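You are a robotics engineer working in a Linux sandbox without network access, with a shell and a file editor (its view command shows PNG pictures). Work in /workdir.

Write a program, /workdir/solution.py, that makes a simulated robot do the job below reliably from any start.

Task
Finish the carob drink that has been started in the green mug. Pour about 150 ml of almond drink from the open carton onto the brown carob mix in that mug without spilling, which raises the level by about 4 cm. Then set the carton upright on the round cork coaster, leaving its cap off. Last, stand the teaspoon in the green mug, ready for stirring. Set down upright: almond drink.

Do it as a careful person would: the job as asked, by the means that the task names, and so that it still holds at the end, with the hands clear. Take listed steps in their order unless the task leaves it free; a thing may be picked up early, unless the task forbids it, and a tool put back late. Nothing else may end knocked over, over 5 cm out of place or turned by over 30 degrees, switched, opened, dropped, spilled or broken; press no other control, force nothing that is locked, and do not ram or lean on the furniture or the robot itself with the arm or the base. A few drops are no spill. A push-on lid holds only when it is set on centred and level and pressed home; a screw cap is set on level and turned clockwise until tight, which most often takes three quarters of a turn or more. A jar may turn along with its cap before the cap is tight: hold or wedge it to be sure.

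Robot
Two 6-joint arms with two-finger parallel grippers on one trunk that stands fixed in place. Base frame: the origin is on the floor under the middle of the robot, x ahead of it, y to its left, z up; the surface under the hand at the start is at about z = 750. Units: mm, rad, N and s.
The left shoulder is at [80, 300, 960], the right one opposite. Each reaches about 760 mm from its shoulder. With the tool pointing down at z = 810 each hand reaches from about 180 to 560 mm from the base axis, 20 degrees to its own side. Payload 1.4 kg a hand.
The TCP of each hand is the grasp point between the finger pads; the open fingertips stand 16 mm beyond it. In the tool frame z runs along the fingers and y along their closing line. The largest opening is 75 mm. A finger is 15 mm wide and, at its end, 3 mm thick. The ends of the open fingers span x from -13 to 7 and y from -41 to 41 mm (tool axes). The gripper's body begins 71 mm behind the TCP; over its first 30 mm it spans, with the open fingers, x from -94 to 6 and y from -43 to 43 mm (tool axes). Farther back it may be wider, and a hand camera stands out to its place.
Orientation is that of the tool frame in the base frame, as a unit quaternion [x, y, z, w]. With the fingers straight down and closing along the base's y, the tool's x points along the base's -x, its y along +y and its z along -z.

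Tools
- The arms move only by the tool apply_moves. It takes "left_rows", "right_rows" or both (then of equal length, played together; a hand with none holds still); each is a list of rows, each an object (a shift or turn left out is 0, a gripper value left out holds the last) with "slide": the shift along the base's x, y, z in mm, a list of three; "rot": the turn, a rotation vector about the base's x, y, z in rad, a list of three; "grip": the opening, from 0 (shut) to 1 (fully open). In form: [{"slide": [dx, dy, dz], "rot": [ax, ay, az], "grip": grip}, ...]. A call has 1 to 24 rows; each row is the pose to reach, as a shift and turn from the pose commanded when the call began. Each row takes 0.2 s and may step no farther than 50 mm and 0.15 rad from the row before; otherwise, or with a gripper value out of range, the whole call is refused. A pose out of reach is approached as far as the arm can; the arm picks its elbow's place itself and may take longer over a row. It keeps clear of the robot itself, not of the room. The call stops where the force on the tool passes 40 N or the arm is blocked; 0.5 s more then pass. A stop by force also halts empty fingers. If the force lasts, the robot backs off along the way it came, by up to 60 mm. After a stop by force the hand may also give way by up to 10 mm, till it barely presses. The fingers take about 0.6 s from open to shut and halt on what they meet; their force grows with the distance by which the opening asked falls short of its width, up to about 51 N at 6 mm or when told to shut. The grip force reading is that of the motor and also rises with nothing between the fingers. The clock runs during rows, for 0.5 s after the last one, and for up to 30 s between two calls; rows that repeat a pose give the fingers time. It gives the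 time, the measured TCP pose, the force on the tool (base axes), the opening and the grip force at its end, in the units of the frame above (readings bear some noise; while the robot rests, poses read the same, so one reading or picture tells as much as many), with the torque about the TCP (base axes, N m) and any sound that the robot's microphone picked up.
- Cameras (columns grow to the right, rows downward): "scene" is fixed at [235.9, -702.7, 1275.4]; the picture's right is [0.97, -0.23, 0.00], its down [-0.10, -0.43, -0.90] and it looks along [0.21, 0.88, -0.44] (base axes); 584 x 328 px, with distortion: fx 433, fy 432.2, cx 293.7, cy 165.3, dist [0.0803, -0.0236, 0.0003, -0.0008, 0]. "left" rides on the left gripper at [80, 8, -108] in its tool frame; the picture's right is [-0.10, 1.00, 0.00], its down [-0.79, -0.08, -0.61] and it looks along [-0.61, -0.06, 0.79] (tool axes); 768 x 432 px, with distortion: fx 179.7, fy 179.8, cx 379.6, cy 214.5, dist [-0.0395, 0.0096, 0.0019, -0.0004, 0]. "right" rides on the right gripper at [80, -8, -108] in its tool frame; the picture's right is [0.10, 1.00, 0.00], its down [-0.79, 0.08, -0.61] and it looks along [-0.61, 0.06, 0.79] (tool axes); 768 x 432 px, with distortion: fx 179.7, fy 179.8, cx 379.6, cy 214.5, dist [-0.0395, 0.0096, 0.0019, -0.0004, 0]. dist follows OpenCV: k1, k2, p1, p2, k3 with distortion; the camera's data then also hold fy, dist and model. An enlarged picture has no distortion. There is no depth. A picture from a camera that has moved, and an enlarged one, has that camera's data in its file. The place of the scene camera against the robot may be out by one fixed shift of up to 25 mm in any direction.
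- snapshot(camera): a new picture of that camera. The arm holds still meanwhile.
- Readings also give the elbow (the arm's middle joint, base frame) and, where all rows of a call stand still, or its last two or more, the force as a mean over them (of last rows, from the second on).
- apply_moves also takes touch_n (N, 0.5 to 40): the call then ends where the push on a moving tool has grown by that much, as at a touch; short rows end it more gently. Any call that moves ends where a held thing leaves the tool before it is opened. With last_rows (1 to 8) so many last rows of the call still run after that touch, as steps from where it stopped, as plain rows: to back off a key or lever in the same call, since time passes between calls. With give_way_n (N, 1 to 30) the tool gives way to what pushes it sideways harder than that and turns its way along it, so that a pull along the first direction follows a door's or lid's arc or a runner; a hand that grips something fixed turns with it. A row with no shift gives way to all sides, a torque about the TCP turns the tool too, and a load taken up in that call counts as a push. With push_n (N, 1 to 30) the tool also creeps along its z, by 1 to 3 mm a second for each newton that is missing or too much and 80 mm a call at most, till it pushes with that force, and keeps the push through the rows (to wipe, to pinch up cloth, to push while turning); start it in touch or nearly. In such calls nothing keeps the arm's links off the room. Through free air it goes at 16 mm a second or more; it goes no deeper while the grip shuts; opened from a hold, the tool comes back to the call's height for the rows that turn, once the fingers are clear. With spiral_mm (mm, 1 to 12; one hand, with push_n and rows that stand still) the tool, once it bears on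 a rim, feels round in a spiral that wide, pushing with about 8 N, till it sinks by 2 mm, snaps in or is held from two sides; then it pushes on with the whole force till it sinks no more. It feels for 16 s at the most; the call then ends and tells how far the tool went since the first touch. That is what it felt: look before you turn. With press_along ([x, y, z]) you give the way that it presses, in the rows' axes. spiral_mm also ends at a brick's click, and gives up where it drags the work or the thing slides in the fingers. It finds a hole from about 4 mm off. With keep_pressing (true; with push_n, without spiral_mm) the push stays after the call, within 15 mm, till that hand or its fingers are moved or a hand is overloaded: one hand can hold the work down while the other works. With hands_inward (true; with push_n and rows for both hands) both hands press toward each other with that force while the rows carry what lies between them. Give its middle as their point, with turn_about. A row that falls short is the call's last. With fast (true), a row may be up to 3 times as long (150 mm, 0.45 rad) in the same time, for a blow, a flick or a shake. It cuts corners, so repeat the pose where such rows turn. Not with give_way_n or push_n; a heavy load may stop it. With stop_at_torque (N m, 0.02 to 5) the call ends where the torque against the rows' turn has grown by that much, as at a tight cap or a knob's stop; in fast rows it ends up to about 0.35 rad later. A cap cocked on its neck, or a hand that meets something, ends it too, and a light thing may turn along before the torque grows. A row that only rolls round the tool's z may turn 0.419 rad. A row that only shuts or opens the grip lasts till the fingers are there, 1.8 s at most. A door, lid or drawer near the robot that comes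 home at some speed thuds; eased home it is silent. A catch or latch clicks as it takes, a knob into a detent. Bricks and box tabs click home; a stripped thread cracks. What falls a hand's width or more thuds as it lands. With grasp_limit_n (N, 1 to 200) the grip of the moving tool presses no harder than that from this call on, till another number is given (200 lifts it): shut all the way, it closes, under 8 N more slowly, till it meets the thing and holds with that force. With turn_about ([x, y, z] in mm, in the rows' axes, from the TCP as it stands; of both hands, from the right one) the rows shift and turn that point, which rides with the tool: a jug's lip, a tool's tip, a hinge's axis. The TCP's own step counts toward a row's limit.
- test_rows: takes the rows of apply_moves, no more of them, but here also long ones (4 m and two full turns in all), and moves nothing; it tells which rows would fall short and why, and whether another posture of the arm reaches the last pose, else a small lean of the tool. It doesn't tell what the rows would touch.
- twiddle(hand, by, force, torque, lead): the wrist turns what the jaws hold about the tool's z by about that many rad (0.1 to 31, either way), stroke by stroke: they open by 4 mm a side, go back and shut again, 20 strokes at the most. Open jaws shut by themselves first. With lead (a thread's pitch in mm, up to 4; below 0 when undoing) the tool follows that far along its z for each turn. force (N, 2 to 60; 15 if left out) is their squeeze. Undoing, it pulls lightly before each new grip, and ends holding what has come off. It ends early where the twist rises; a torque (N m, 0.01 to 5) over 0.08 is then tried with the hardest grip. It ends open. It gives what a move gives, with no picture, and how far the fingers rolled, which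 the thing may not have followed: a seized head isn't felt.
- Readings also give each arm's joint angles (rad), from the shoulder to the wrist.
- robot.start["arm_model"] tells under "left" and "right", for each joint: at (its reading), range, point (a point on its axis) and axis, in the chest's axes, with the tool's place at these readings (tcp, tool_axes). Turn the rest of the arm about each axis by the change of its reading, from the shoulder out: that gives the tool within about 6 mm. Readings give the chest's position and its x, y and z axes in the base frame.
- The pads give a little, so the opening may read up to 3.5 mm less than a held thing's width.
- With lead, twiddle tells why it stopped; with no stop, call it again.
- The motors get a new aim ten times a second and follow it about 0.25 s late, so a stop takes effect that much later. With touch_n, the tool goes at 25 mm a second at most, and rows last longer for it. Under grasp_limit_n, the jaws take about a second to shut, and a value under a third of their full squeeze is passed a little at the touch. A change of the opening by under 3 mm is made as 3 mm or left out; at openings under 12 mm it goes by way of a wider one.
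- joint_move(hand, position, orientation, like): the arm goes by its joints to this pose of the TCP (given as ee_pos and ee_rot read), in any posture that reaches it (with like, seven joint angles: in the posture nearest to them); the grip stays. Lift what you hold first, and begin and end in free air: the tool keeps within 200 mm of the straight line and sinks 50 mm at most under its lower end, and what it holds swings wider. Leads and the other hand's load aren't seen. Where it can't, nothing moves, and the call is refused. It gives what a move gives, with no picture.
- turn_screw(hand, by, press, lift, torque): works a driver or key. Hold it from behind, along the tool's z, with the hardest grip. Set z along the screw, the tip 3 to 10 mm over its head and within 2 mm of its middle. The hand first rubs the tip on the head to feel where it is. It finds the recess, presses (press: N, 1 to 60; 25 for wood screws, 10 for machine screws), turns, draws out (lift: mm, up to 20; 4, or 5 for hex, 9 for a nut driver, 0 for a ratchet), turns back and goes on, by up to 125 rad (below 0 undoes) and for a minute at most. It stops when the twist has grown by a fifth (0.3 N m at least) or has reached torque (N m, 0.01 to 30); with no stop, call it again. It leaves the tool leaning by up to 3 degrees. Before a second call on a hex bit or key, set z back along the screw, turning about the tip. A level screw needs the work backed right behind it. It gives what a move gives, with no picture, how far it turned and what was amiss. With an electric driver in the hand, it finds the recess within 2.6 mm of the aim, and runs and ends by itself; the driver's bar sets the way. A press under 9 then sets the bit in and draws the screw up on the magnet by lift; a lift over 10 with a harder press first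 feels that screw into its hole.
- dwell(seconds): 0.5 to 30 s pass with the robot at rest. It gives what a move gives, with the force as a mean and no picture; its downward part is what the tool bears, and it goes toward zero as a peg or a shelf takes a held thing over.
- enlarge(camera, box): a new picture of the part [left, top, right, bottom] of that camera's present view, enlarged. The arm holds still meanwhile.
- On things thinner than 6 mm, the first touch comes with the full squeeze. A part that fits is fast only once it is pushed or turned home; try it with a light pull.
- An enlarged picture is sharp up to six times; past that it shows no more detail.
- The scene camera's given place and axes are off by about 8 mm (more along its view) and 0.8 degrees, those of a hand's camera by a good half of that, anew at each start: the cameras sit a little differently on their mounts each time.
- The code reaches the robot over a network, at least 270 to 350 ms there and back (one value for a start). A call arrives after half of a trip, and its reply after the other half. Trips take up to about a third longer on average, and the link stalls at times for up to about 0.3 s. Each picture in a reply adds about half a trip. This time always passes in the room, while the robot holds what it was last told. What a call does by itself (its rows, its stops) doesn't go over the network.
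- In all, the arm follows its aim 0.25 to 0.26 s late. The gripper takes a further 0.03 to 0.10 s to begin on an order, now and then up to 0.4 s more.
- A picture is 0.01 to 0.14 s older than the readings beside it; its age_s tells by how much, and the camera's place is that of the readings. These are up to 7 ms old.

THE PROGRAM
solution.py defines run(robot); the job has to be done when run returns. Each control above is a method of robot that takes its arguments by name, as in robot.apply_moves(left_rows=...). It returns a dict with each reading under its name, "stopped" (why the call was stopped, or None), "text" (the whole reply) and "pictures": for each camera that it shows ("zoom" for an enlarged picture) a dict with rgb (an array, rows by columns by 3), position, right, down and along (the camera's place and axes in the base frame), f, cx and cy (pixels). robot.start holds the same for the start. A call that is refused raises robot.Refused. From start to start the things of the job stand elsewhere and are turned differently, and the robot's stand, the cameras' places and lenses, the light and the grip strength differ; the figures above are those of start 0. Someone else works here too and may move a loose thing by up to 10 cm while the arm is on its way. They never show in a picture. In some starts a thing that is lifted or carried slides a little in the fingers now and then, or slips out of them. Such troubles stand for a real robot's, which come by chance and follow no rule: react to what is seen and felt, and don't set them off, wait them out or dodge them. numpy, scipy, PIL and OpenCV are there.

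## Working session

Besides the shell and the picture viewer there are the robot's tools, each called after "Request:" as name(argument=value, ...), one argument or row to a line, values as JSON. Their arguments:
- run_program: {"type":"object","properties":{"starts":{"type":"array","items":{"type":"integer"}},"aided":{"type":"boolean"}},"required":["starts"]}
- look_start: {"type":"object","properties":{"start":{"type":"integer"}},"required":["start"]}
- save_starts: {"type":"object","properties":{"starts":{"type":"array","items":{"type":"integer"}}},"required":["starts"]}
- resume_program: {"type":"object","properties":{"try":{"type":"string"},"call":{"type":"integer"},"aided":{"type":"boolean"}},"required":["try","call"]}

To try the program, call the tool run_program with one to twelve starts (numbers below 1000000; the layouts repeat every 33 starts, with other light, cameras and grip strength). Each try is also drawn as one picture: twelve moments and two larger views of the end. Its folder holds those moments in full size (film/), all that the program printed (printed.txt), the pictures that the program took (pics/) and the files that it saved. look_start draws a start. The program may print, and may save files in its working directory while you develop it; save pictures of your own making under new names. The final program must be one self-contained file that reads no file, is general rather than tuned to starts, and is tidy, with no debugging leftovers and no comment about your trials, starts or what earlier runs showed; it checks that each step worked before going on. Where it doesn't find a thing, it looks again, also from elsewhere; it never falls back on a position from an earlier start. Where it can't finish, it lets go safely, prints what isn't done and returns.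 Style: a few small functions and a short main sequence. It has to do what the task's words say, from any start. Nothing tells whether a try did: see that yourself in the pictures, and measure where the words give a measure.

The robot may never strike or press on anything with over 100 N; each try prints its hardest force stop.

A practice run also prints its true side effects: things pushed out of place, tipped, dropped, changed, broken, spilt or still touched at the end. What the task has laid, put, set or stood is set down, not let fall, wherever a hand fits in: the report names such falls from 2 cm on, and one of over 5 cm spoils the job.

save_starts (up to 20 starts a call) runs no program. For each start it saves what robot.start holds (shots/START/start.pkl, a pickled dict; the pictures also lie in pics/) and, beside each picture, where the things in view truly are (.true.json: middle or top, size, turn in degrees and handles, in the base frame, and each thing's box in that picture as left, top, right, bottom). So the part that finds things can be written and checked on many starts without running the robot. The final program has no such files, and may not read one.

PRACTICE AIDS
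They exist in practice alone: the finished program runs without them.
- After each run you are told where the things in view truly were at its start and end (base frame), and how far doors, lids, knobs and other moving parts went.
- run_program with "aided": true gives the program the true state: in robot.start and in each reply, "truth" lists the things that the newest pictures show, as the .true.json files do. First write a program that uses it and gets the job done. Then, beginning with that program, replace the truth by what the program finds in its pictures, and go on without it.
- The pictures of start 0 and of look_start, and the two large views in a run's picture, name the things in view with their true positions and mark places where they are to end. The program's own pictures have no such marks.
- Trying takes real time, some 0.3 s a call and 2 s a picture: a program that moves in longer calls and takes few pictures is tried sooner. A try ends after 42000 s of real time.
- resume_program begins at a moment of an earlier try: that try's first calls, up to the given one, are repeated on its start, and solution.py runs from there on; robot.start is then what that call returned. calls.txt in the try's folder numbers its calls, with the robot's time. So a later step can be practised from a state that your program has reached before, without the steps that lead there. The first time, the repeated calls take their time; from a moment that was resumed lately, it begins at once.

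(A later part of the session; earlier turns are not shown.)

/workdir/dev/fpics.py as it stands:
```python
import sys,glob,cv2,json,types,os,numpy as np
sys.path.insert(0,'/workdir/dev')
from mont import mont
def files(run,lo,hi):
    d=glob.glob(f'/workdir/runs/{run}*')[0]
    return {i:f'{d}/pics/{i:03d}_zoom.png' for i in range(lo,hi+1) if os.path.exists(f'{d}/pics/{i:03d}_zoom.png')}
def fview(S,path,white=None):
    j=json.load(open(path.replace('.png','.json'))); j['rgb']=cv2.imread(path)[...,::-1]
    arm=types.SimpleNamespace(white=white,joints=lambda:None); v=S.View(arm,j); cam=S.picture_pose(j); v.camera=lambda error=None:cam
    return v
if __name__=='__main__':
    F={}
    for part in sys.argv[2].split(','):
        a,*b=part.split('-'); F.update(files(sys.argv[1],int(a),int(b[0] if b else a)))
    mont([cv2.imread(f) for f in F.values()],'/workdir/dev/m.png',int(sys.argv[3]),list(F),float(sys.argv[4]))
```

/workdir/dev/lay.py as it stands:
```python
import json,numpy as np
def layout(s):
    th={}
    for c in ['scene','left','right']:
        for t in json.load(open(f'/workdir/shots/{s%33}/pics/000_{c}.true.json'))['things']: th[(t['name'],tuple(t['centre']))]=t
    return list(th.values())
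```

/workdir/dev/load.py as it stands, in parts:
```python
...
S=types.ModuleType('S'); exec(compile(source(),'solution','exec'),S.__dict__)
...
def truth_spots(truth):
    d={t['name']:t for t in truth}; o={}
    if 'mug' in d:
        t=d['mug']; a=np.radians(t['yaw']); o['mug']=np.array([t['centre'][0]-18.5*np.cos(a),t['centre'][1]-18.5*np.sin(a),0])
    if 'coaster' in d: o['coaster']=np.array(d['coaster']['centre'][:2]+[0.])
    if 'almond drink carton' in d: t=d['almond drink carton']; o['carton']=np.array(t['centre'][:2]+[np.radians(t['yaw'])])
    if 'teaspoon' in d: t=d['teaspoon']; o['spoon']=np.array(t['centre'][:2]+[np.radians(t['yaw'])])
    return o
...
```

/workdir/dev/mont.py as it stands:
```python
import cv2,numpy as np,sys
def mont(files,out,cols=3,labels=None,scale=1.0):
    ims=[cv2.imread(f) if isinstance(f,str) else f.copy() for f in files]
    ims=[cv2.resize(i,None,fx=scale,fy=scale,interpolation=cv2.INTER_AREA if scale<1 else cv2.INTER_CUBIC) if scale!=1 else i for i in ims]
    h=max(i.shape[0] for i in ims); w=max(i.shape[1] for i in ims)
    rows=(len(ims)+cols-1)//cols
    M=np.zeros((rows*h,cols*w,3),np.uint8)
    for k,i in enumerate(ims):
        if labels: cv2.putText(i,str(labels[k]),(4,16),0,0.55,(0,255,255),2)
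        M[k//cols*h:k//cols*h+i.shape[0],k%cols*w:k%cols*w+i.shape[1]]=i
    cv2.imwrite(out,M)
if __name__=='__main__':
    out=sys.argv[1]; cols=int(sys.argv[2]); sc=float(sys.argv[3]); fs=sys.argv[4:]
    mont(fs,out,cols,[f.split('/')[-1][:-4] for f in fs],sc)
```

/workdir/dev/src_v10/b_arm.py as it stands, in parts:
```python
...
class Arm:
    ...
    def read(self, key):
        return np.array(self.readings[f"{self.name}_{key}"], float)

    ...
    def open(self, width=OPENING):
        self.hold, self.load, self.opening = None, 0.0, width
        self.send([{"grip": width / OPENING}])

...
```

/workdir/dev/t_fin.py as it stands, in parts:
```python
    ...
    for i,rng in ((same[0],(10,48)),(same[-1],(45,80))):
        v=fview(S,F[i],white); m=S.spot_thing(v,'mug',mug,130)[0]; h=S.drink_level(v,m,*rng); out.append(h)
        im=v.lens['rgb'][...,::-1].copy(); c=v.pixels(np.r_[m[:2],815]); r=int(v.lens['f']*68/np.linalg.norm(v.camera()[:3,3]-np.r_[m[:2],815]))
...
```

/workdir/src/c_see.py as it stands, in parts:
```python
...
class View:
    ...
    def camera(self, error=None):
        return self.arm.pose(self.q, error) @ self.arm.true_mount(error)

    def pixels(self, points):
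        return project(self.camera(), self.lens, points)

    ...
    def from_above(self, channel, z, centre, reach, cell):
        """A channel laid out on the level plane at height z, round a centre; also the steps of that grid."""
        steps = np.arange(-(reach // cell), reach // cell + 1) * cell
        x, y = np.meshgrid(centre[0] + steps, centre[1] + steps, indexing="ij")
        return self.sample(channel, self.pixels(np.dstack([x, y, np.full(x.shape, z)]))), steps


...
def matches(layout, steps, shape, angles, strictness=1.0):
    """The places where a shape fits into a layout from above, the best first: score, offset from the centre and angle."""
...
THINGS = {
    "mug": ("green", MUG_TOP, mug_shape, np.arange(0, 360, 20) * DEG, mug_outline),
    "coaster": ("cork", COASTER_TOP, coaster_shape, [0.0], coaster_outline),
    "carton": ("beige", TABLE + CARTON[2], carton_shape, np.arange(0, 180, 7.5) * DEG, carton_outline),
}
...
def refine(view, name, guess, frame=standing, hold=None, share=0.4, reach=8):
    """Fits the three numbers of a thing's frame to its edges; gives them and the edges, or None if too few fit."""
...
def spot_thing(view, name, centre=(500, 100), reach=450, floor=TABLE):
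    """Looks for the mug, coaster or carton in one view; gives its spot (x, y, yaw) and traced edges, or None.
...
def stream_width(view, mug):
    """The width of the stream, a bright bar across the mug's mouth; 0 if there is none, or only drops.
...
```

View /workdir/dev/m1.png

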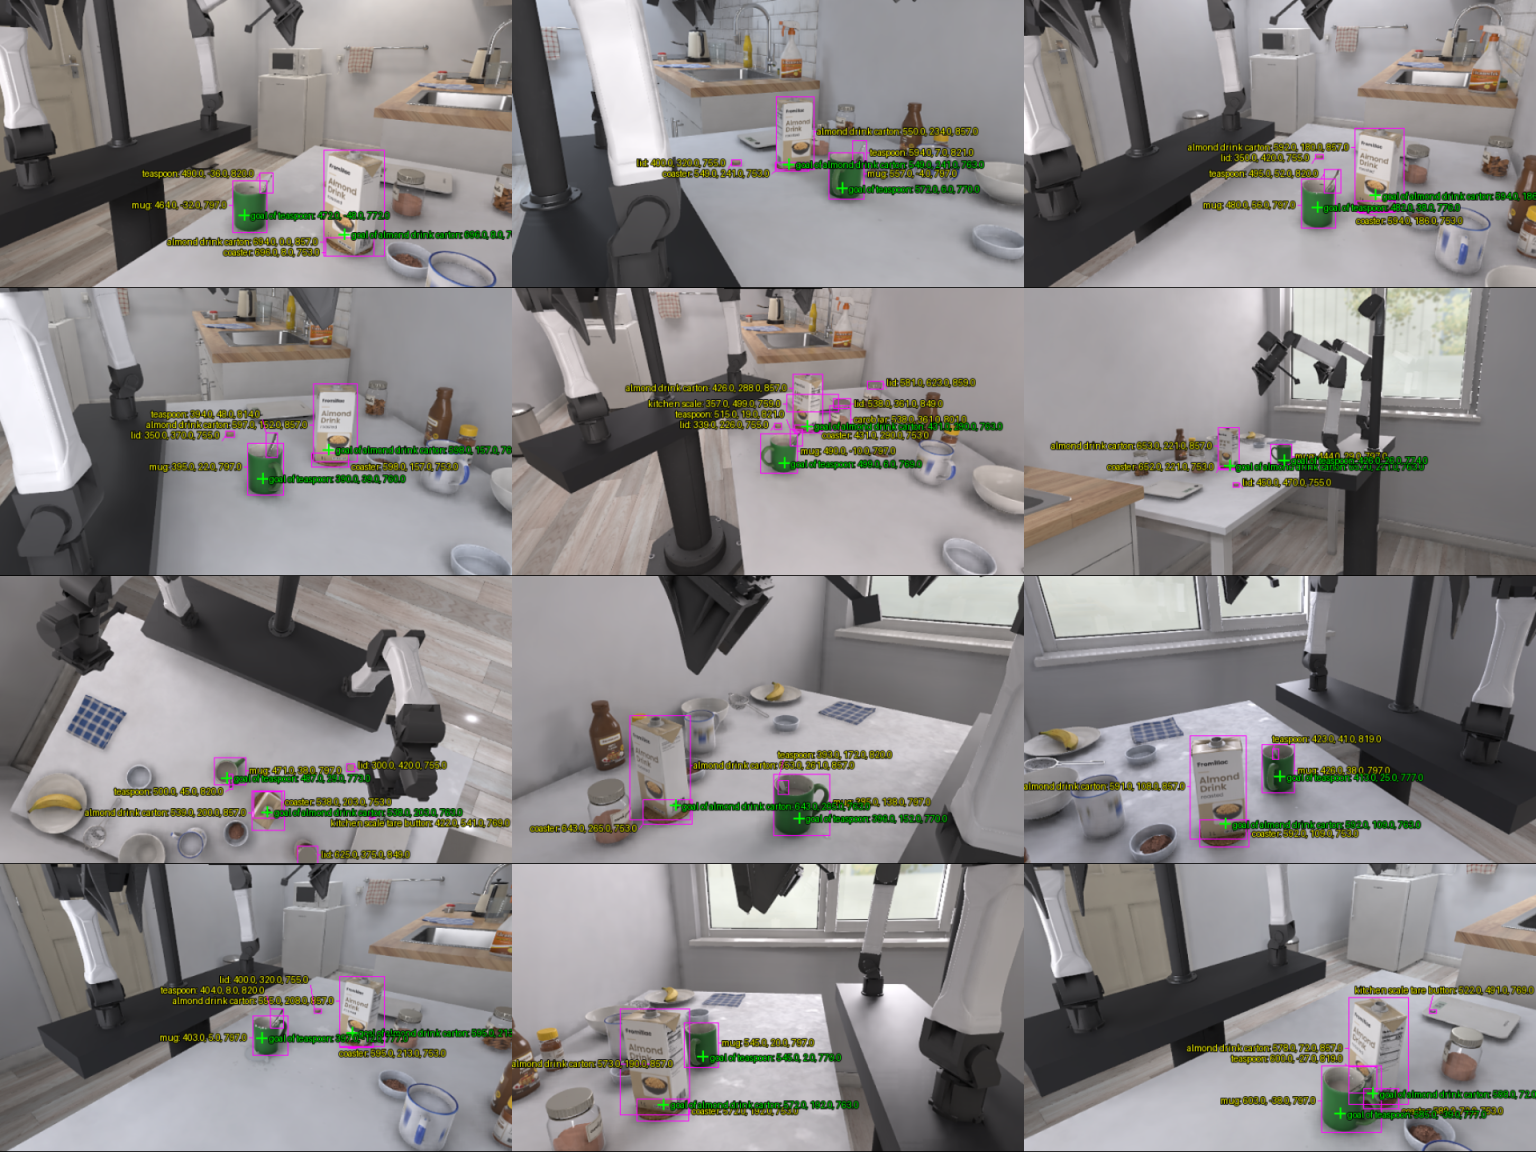

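View /workdir/dev/m2.png

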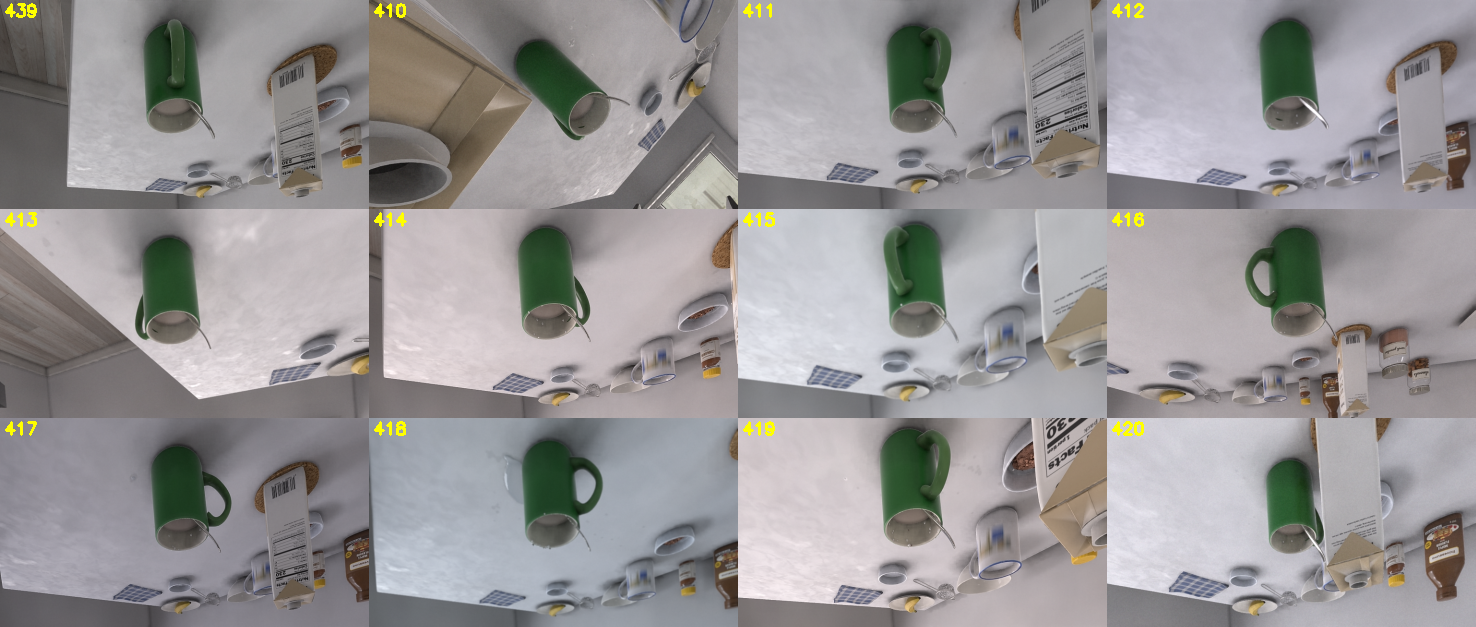

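View /workdir/dev/m.png

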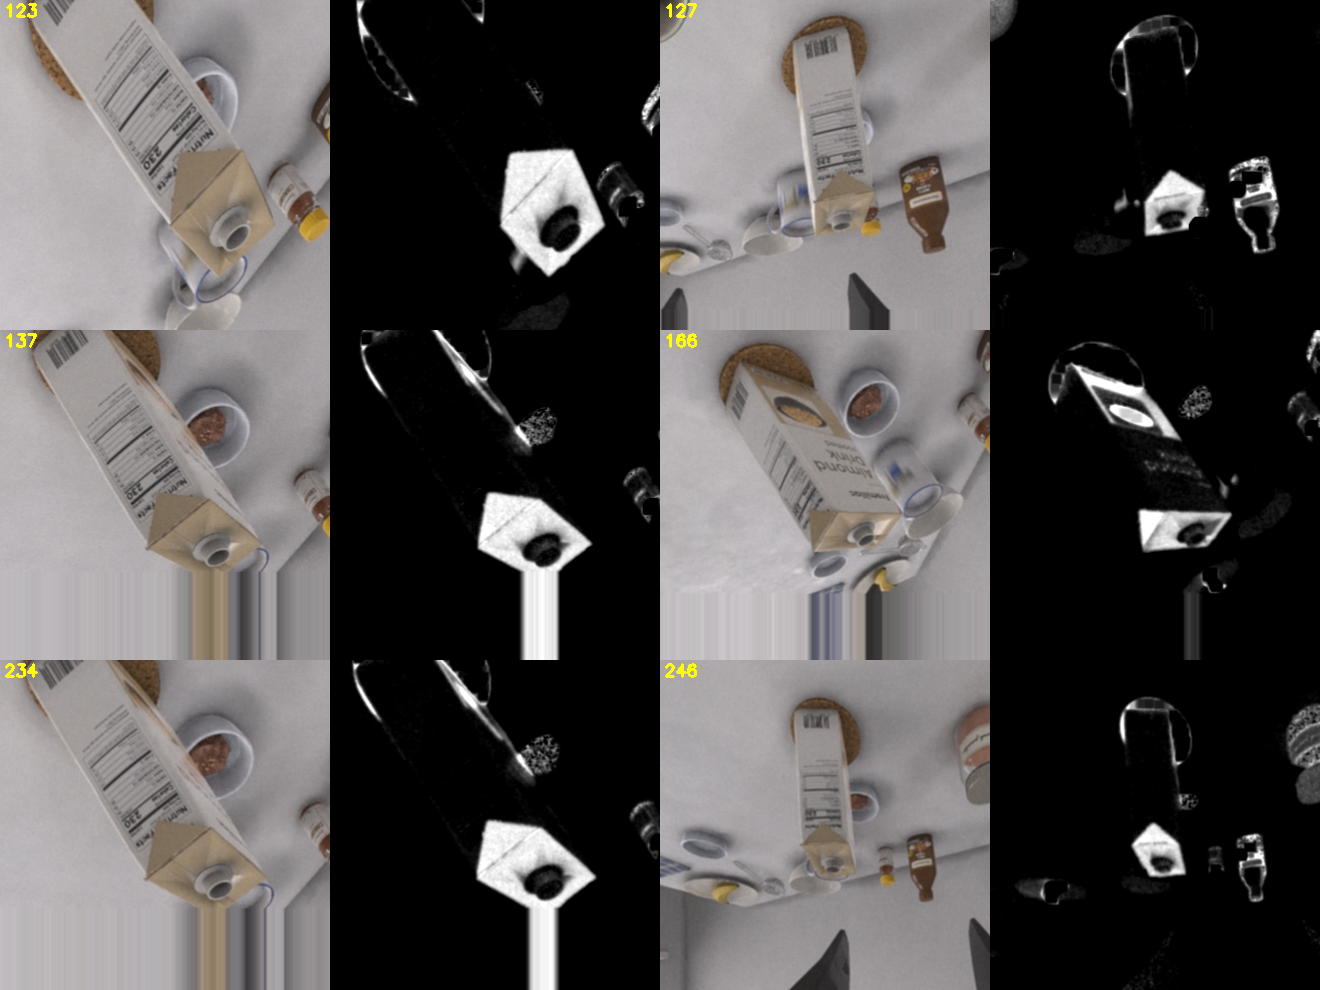

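```bash
cd /workdir/dev; python3 - <<'E'
s=open('t_fin.py').read()
s=s.replace("m=S.spot_thing(v,'mug',mug,130)[0]; h=","r=S.spot_thing(v,'mug',mug,130); m=r[0] if r else (m if out else S.refine(v,'mug',np.r_[mug[:2]+next(S.matches(*v.from_above('green',845,mug,130,3),S.mug_shape,S.THINGS['mug'][3]))[1],0],share=0.1)[0]); h=")
open('t_fin.py','w').write(s)
E
python3 t_fin.py; cp m.png m1.png; python3 fpics.py 062_start418 55-112 5 0.39
```

```text
062_start439 [22.  67.1] rise 45.2 ml 172
062_start410 [17.1 55.5] rise 38.4 ml 146
062_start411 [15.4 54.4] rise 39.0 ml 148Traceback (most recent call last):
  File "/workdir/dev/t_fin.py", line 18, in <module>
    print(run,np.round(out,1),'rise',round(out[1]-out[0],1),'ml',round((out[1]-out[0])*3.8))
              ~~~~~~~~^^^^^^^
    return _wrapfunc(a, 'round', decimals=decimals, out=out)
    return _wrapit(obj, method, *args, **kwds)
    result = getattr(arr, method)(*args, **kwds)
TypeError: unsupported operand type(s) for *: 'NoneType' and 'float'
```

View /workdir/dev/m.png

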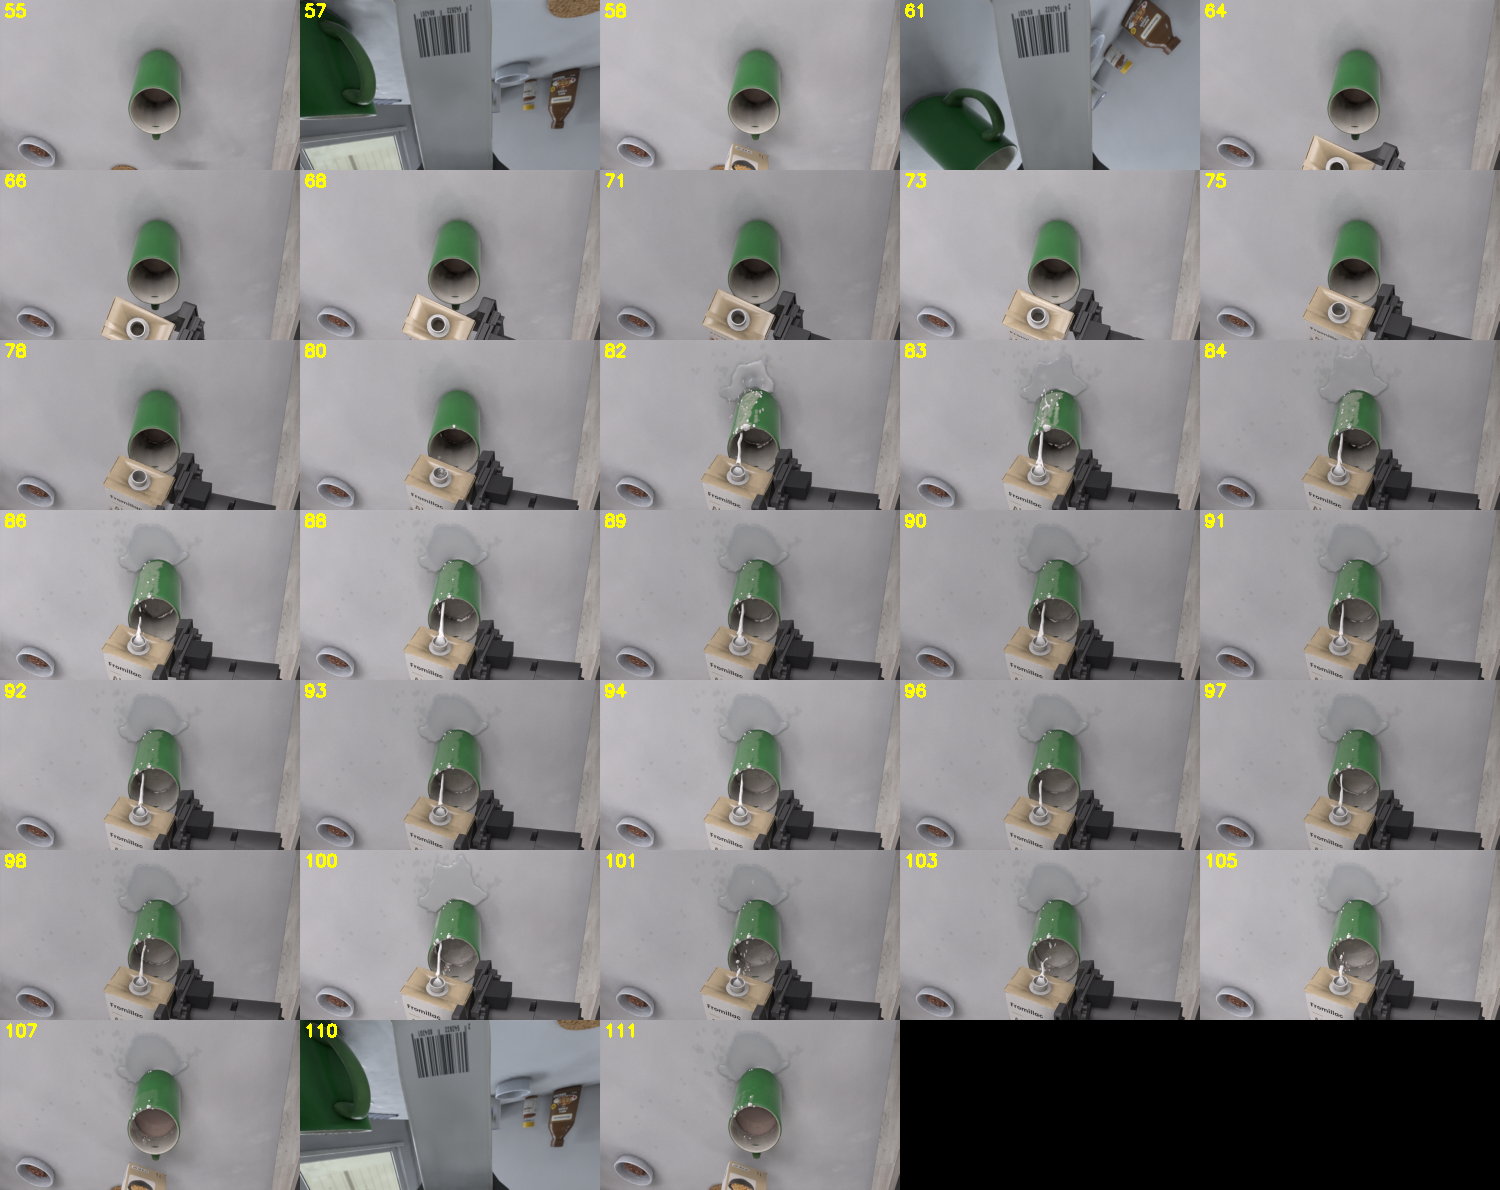

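View /workdir/dev/m1.png

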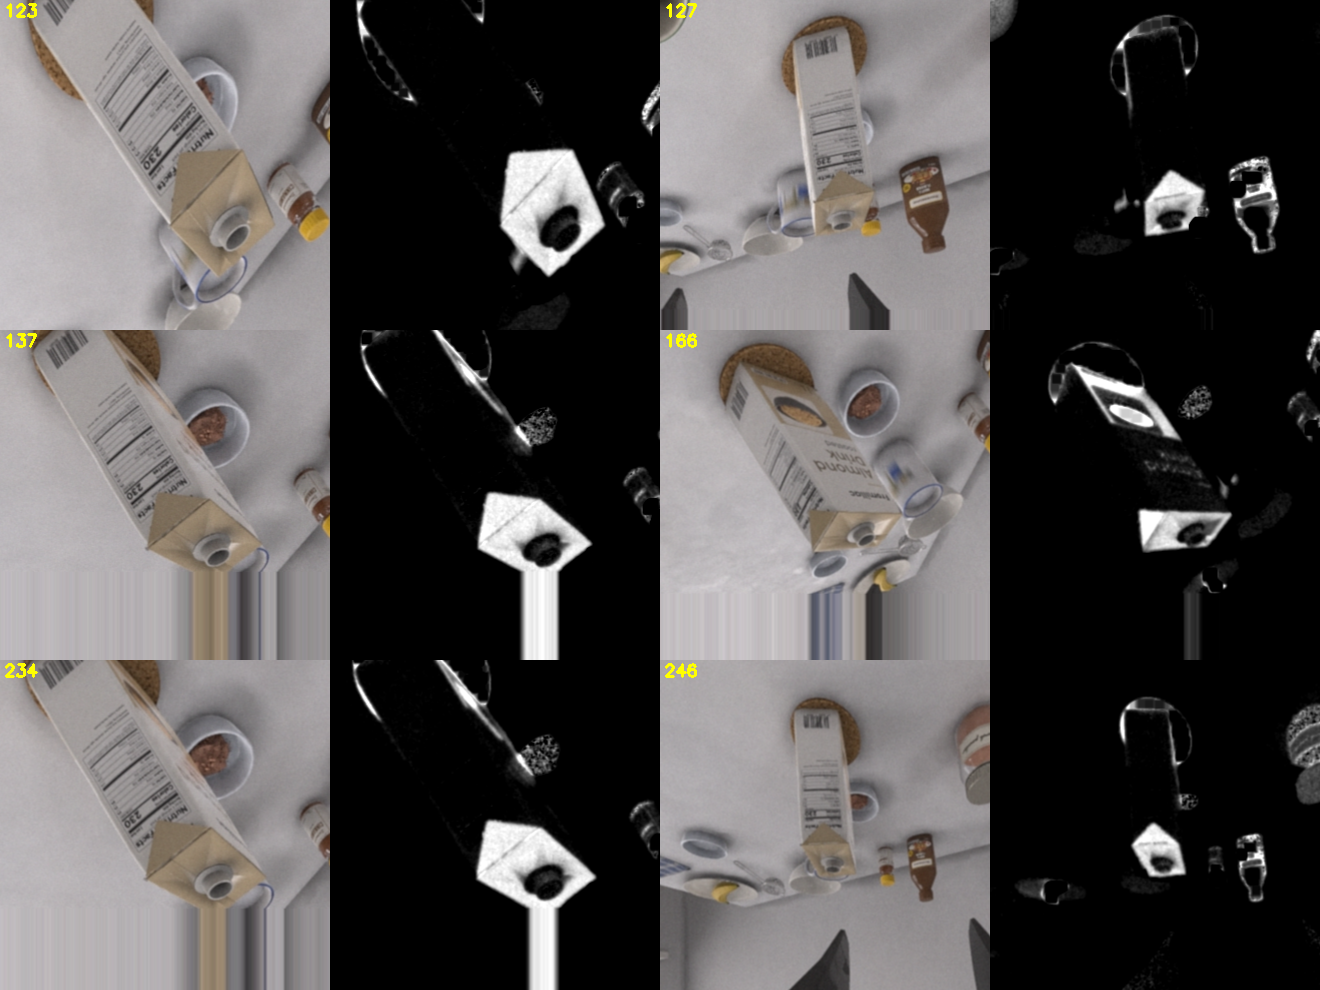

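```bash
cd /workdir/dev; cat > pourviews.py <<'E'
from load import *
from fpics import *
def pour_pictures(run):
    F=files(run,34,260); pos={i:np.array(json.load(open(f[:-3]+'json'))['position']) for i,f in F.items()}
    if not pos: return None
    same=max(([k for k in pos if np.linalg.norm(pos[k]-pos[i])<4] for i in pos),key=len)
    G=files(run,0,10); white=fview(S,G[min(G)]).arm.white; mug=truth_spots(layout(int(run.split('start')[1])))['mug']
    V={i:fview(S,F[i],white) for i in same}; v=V[same[0]]
    m=np.r_[mug[:2]+next(S.matches(*v.from_above('green',845,mug,130,3),S.mug_shape,S.THINGS['mug'][3]))[1],0]
    for _ in range(2): m=S.refine(v,'mug',m,share=0.1)[0]
    return V,m
def crop(v,m,size,r=95,z=830):
    c=v.pixels(np.r_[m[:2],z]); r=int(v.lens['f']*r/np.linalg.norm(v.camera()[:3,3]-np.r_[m[:2],z]))
    return cv2.resize(cv2.getRectSubPix(v.lens['rgb'][...,::-1].copy(),(2*r,2*r),tuple(map(float,c))),(size,size),interpolation=cv2.INTER_AREA)
def runs(*pre): return [os.path.basename(d) for p in pre for d in sorted(glob.glob(f'/workdir/runs/{p}_start*'))]
if __name__=='__main__':
    ims=[];names=[]
    for run in runs(*sys.argv[1:]):
        V,m=pour_pictures(run); ids=list(V); W={i:S.stream_width(V[i],m) for i in ids}; wet=[i for i in ids if W[i]>2.2] or ids[-3:]
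        ims+=[crop(V[wet[0]],m,190,90,850),crop(V[ids[-1]],m,190,105,800)]; names+=[f'{run[-3:]}/{wet[0]}','']
    mont(ims,'/workdir/dev/m.png',8,names,1.0)
E
python3 pourviews.py 058 059 060 062
```

```text
Traceback (most recent call last):
  File "/workdir/dev/pourviews.py", line 19, in <module>
    V,m=pour_pictures(run); ids=list(V); W={i:S.stream_width(V[i],m) for i in ids}; wet=[i for i in ids if W[i]>2.2] or ids[-3:]
        ~~~~~~~~~~~~~^^^^^
  File "/workdir/dev/pourviews.py", line 10, in pour_pictures
    for _ in range(2): m=S.refine(v,'mug',m,share=0.1)[0]
                         ~~~~~~~~~~~~~~~~~~~~~~~~~~~~~^^^
TypeError: 'NoneType' object is not subscriptable
```

View /workdir/dev/m.png

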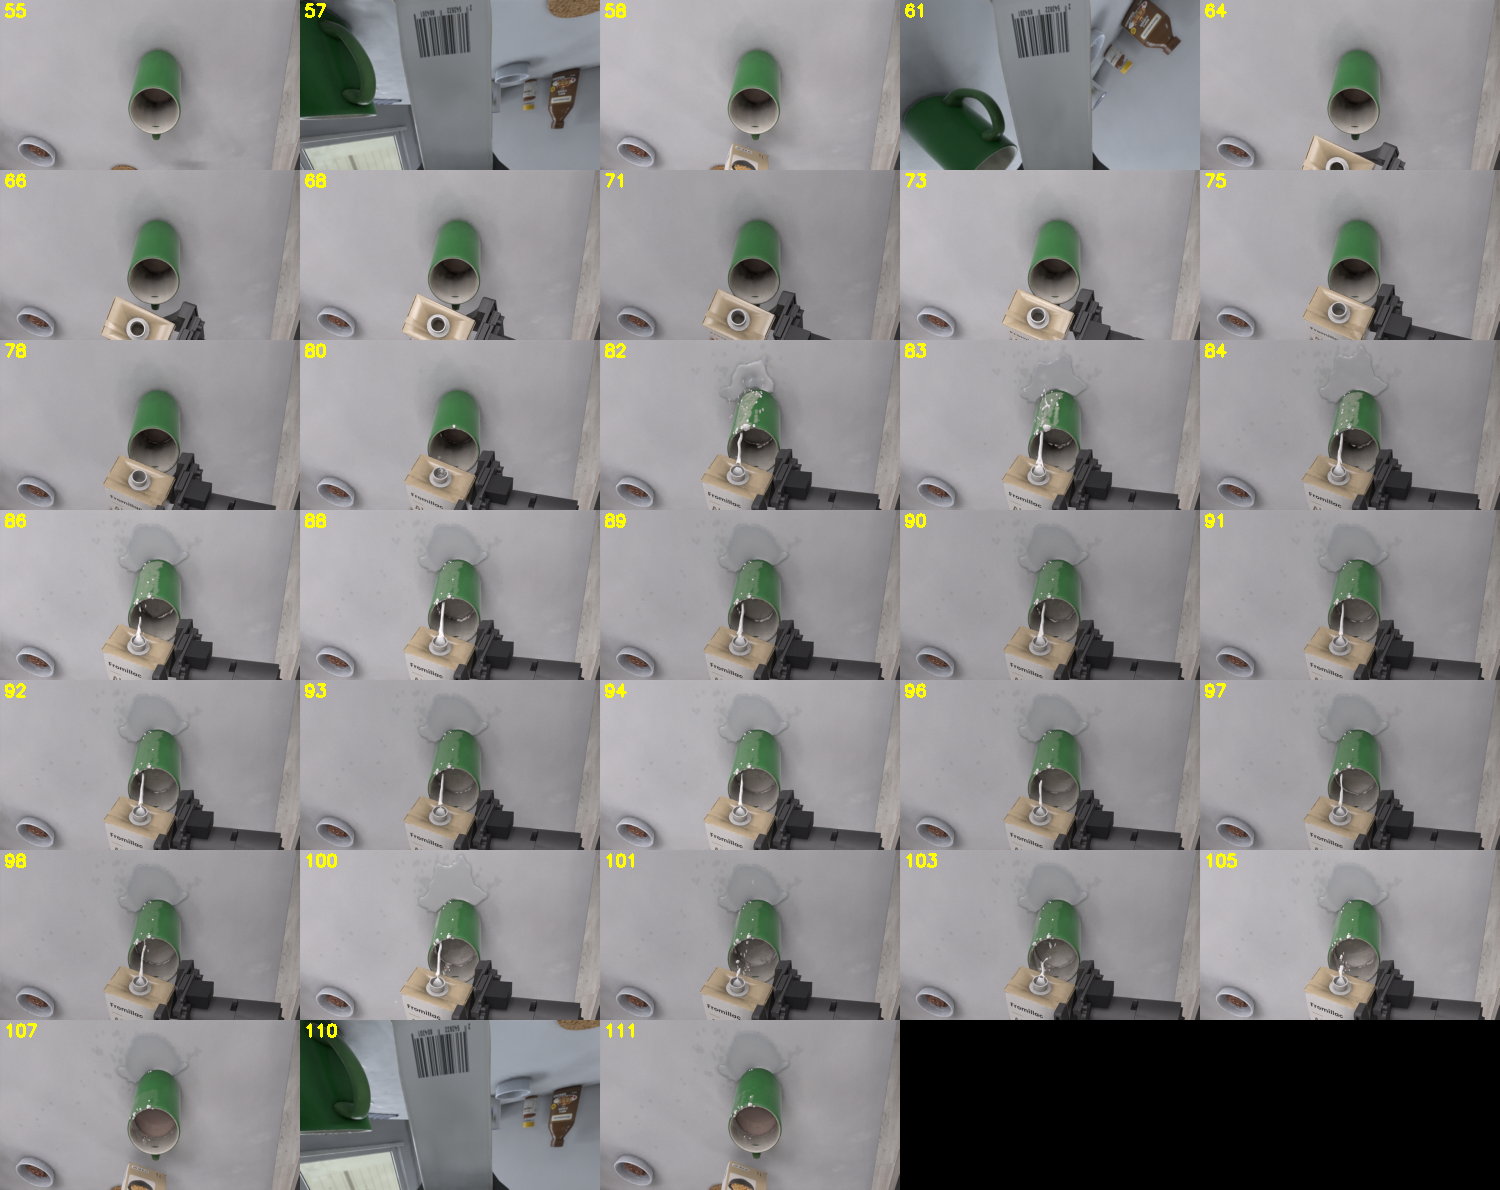

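```bash
cd /workdir/dev; rm -f m.png; python3 - <<'E'
s=open('pourviews.py').read()
s=s.replace("    if not pos: return None\n","    pos={i:p for i,p in pos.items() if p[2]>1020}\n").replace("<4] for i in pos)","<6] for i in pos)")
s=s.replace("""    m=np.r_[mug[:2]+next(S.matches(*v.from_above('green',845,mug,130,3),S.mug_shape,S.THINGS['mug'][3]))[1],0]
    for _ in range(2): m=S.refine(v,'mug',m,share=0.1)[0]
""","""    m=next(r[0] for v in V.values() if (r:=S.spot_thing(v,'mug',mug,160)))
""").replace("        V,m=pour_pictures(run); ids","        print(run,end=' ',flush=True); V,m=pour_pictures(run); ids")
open('pourviews.py','w').write(s)
E
python3 pourviews.py 058 059 060 062; ls -la m.png
```

```text
058_start391 058_start392 058_start394 058_start400 059_start401 059_start402 059_start403 059_start424 060_start404 060_start405 060_start406 060_start407 060_start408 060_start409 062_start410 062_start411 062_start412 Traceback (most recent call last):
  File "/workdir/dev/pourviews.py", line 18, in <module>
    print(run,end=' ',flush=True); V,m=pour_pictures(run); ids=list(V); W={i:S.stream_width(V[i],m) for i in ids}; wet=[i for i in ids if W[i]>2.2] or ids[-3:]
                                       ~~~~~~~~~~~~~^^^^^
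  File "/workdir/dev/pourviews.py", line 9, in pour_pictures
    m=next(r[0] for v in V.values() if (r:=S.spot_thing(v,'mug',mug,160)))
StopIteration
ls: cannot access 'm.png': No such file or directory
```

```bash
cd /workdir/dev; python3 -c "
from fpics import *
for i,f in files('062_start412',30,250).items(): print(i,np.round(json.load(open(f[:-3]+'json'))['position']).astype(int),end='; ')"; python3 fpics.py 062_start412 50-100 5 0.39
```

```text
31 [ 230  328 1335]; 32 [ 230  328 1335]; 38 [ 216  228 1159]; 42 [250 252 927]; 48 [252 252 824]; 54 [248 253 858]; 55 [ 297 -161 1134]; 57 [358 281 859]; 58 [ 297 -161 1134]; 61 [331 210 908]; 64 [ 298 -161 1134]; 66 [ 298 -161 1134]; 68 [ 298 -161 1134]; 71 [ 298 -161 1134]; 73 [ 298 -161 1135]; 75 [ 298 -161 1135]; 78 [ 298 -161 1135]; 80 [ 298 -161 1135]; 82 [ 298 -161 1135]; 85 [ 298 -161 1135]; 87 [ 298 -161 1135]; 89 [ 298 -161 1135]; 90 [ 298 -161 1135]; 93 [ 298 -161 1135]; 95 [ 298 -160 1135]; 98 [354 272 860]; 100 [471 199 867]; 101 [ 364  -24 1085]; 106 [ 364  -24 1085]; 110 [ 423  198 1148]; 113 [ 266  -74 1075]; 117 [ 280 -213  970]; 119 [ 341 -264  980]; 122 [ 444 -125 1011]; 135 [ 269  135 1066]; 140 [ 184  233 1020]; 143 [ 184  233 1020]; 150 [ 184  234 1019]; 
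```

View /workdir/dev/m.png

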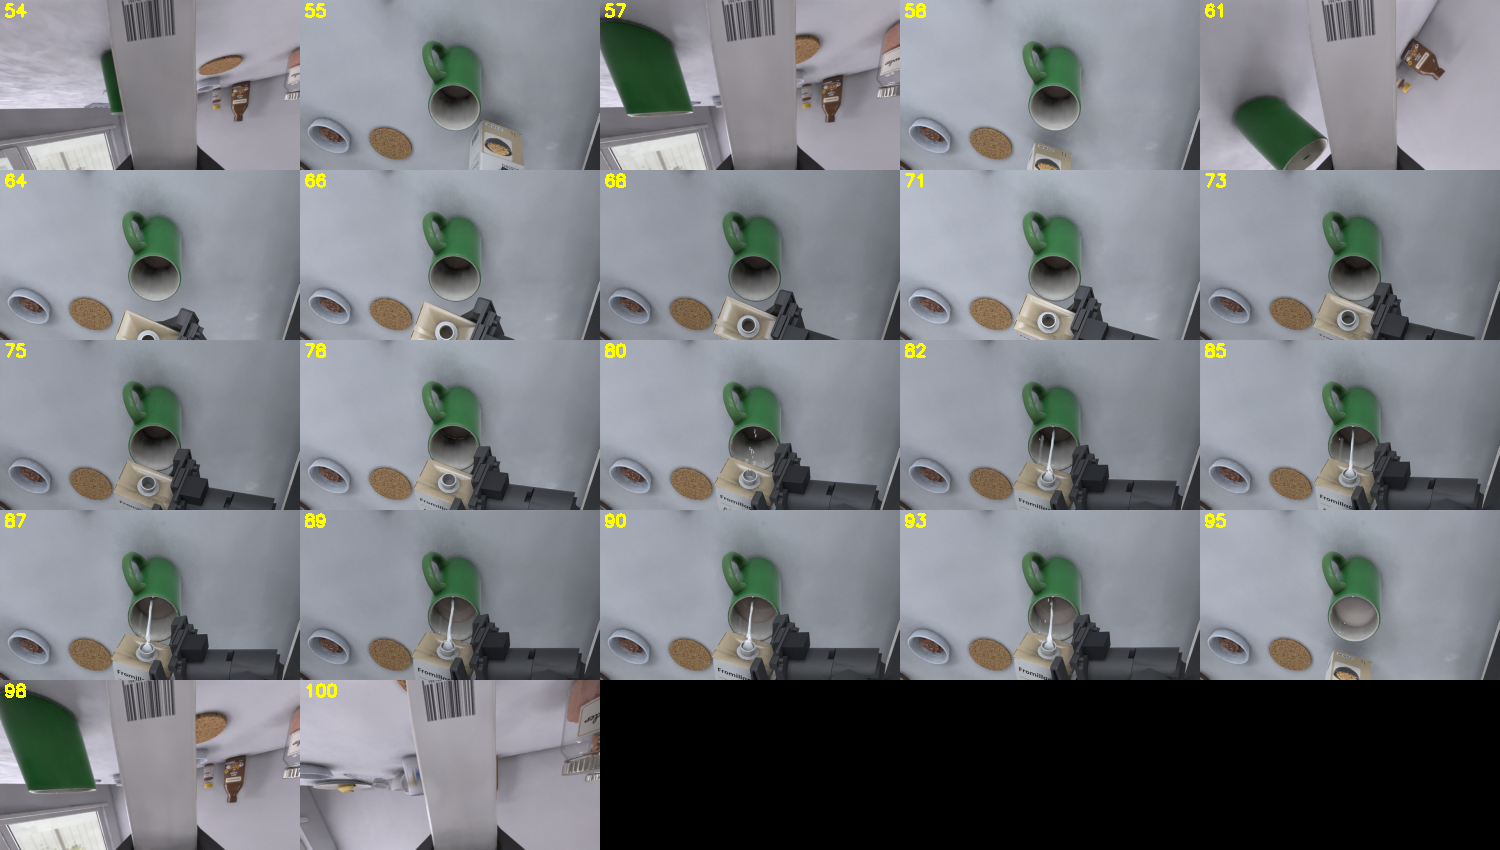

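```bash
cd /workdir/dev; rm -f m.png; python3 - <<'E'
s=open('pourviews.py').read()
s=s.replace("""    m=next(r[0] for v in V.values() if (r:=S.spot_thing(v,'mug',mug,160)))
""","""    m=next((r[0] for v in V.values() if (r:=S.spot_thing(v,'mug',mug,160))),None)
    if m is None:
        g=v.channels['green']; r=next(S.matches(*v.from_above('green',845,mug,160,3),S.mug_shape,S.THINGS['mug'][3])); print('fallback',r,v.arm.white); m=np.r_[mug[:2]+r[1],0]
        r=S.refine(v,'mug',m,share=0.1,reach=14); m=r[0] if r else m
""")
open('pourviews.py','w').write(s)
E
python3 pourviews.py 058 059 060 062; ls -la m.png
```

```text
058_start391 058_start392 058_start394 058_start400 059_start401 059_start402 059_start403 059_start424 060_start404 060_start405 060_start406 060_start407 060_start408 060_start409 062_start410 062_start411 062_start412 fallback (np.float32(0.85543615), array([ 6, -9]), np.float64(3.839724354387525)) [-0.04093552 -0.00823355  0.04953003]
062_start413 062_start414 062_start415 062_start416 062_start417 062_start418 062_start419 062_start420 062_start439 -rw-r--r-- 1 agent agent 2827264 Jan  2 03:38 m.png
```

View /workdir/dev/m.png

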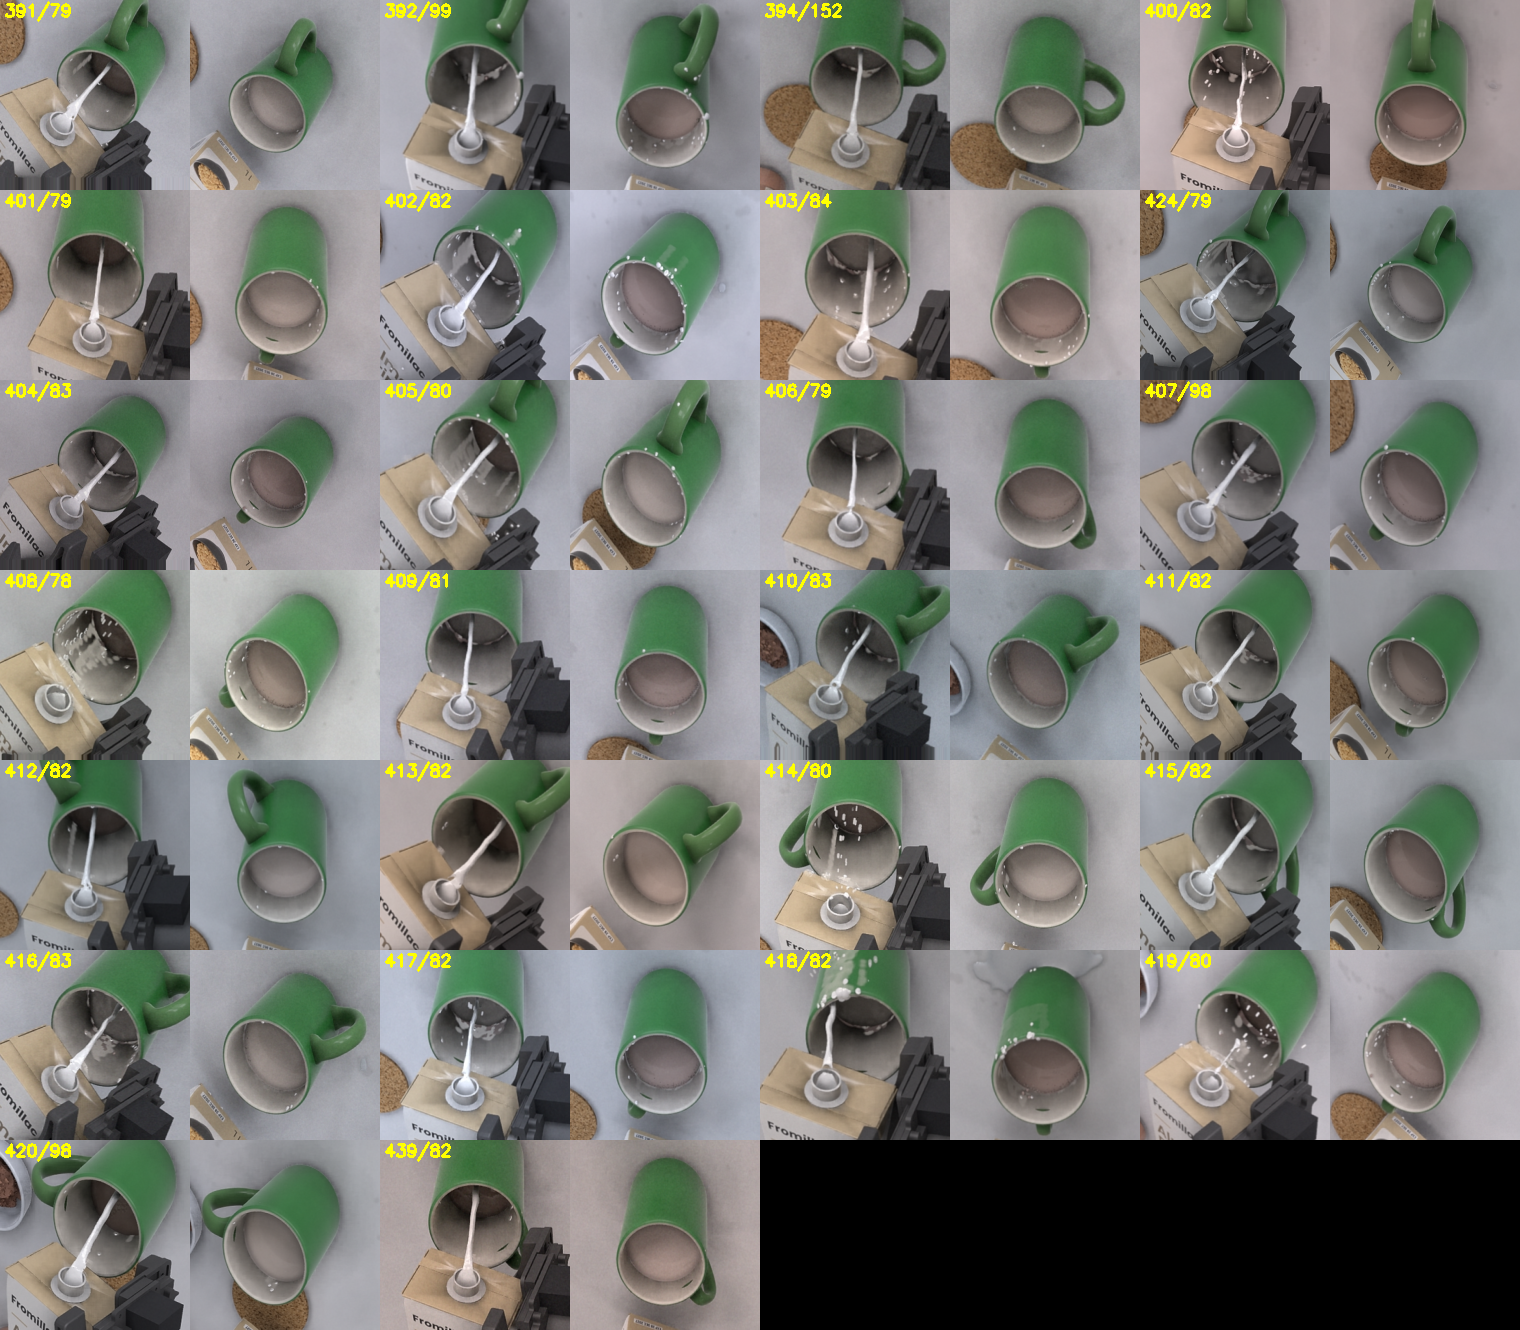

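Request:
save_starts(
  starts=[391,392,400,401,402,403,404,405,407,408,409,410,411,412,413,414,415,416,418,419],
)

```text
shots/391: start.pkl, pics/000_scene.true.json, pics/000_right.true.json, pics/000_left.true.json
shots/392: start.pkl, pics/000_scene.true.json, pics/000_right.true.json, pics/000_left.true.json
shots/400: start.pkl, pics/000_scene.true.json, pics/000_right.true.json, pics/000_left.true.json
shots/401: start.pkl, pics/000_scene.true.json, pics/000_right.true.json, pics/000_left.true.json
shots/402: start.pkl, pics/000_scene.true.json, pics/000_right.true.json, pics/000_left.true.json
shots/403: start.pkl, pics/000_scene.true.json, pics/000_right.true.json, pics/000_left.true.json
shots/404: start.pkl, pics/000_scene.true.json, pics/000_right.true.json, pics/000_left.true.json
shots/405: start.pkl, pics/000_scene.true.json, pics/000_right.true.json, pics/000_left.true.json
shots/407: start.pkl, pics/000_scene.true.json, pics/000_right.true.json, pics/000_left.true.json
shots/408: start.pkl, pics/000_scene.true.json, pics/000_right.true.json, pics/000_left.true.json
shots/409: start.pkl, pics/000_scene.true.json, pics/000_right.true.json, pics/000_left.true.json
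shots/410: start.pkl, pics/000_scene.true.json, pics/000_right.true.json, pics/000_left.true.json
shots/411: start.pkl, pics/000_scene.true.json, pics/000_right.true.json, pics/000_left.true.json
shots/412: start.pkl, pics/000_scene.true.json, pics/000_right.true.json, pics/000_left.true.json
shots/413: start.pkl, pics/000_scene.true.json, pics/000_right.true.json, pics/000_left.true.json
shots/414: start.pkl, pics/000_scene.true.json, pics/000_right.true.json, pics/000_left.true.json
shots/415: start.pkl, pics/000_scene.true.json, pics/000_right.true.json, pics/000_left.true.json
shots/416: start.pkl, pics/000_scene.true.json, pics/000_right.true.json, pics/000_left.true.json
shots/418: start.pkl, pics/000_scene.true.json, pics/000_right.true.json, pics/000_left.true.json
shots/419: start.pkl, pics/000_scene.true.json, pics/000_right.true.json, pics/000_left.true.json
```

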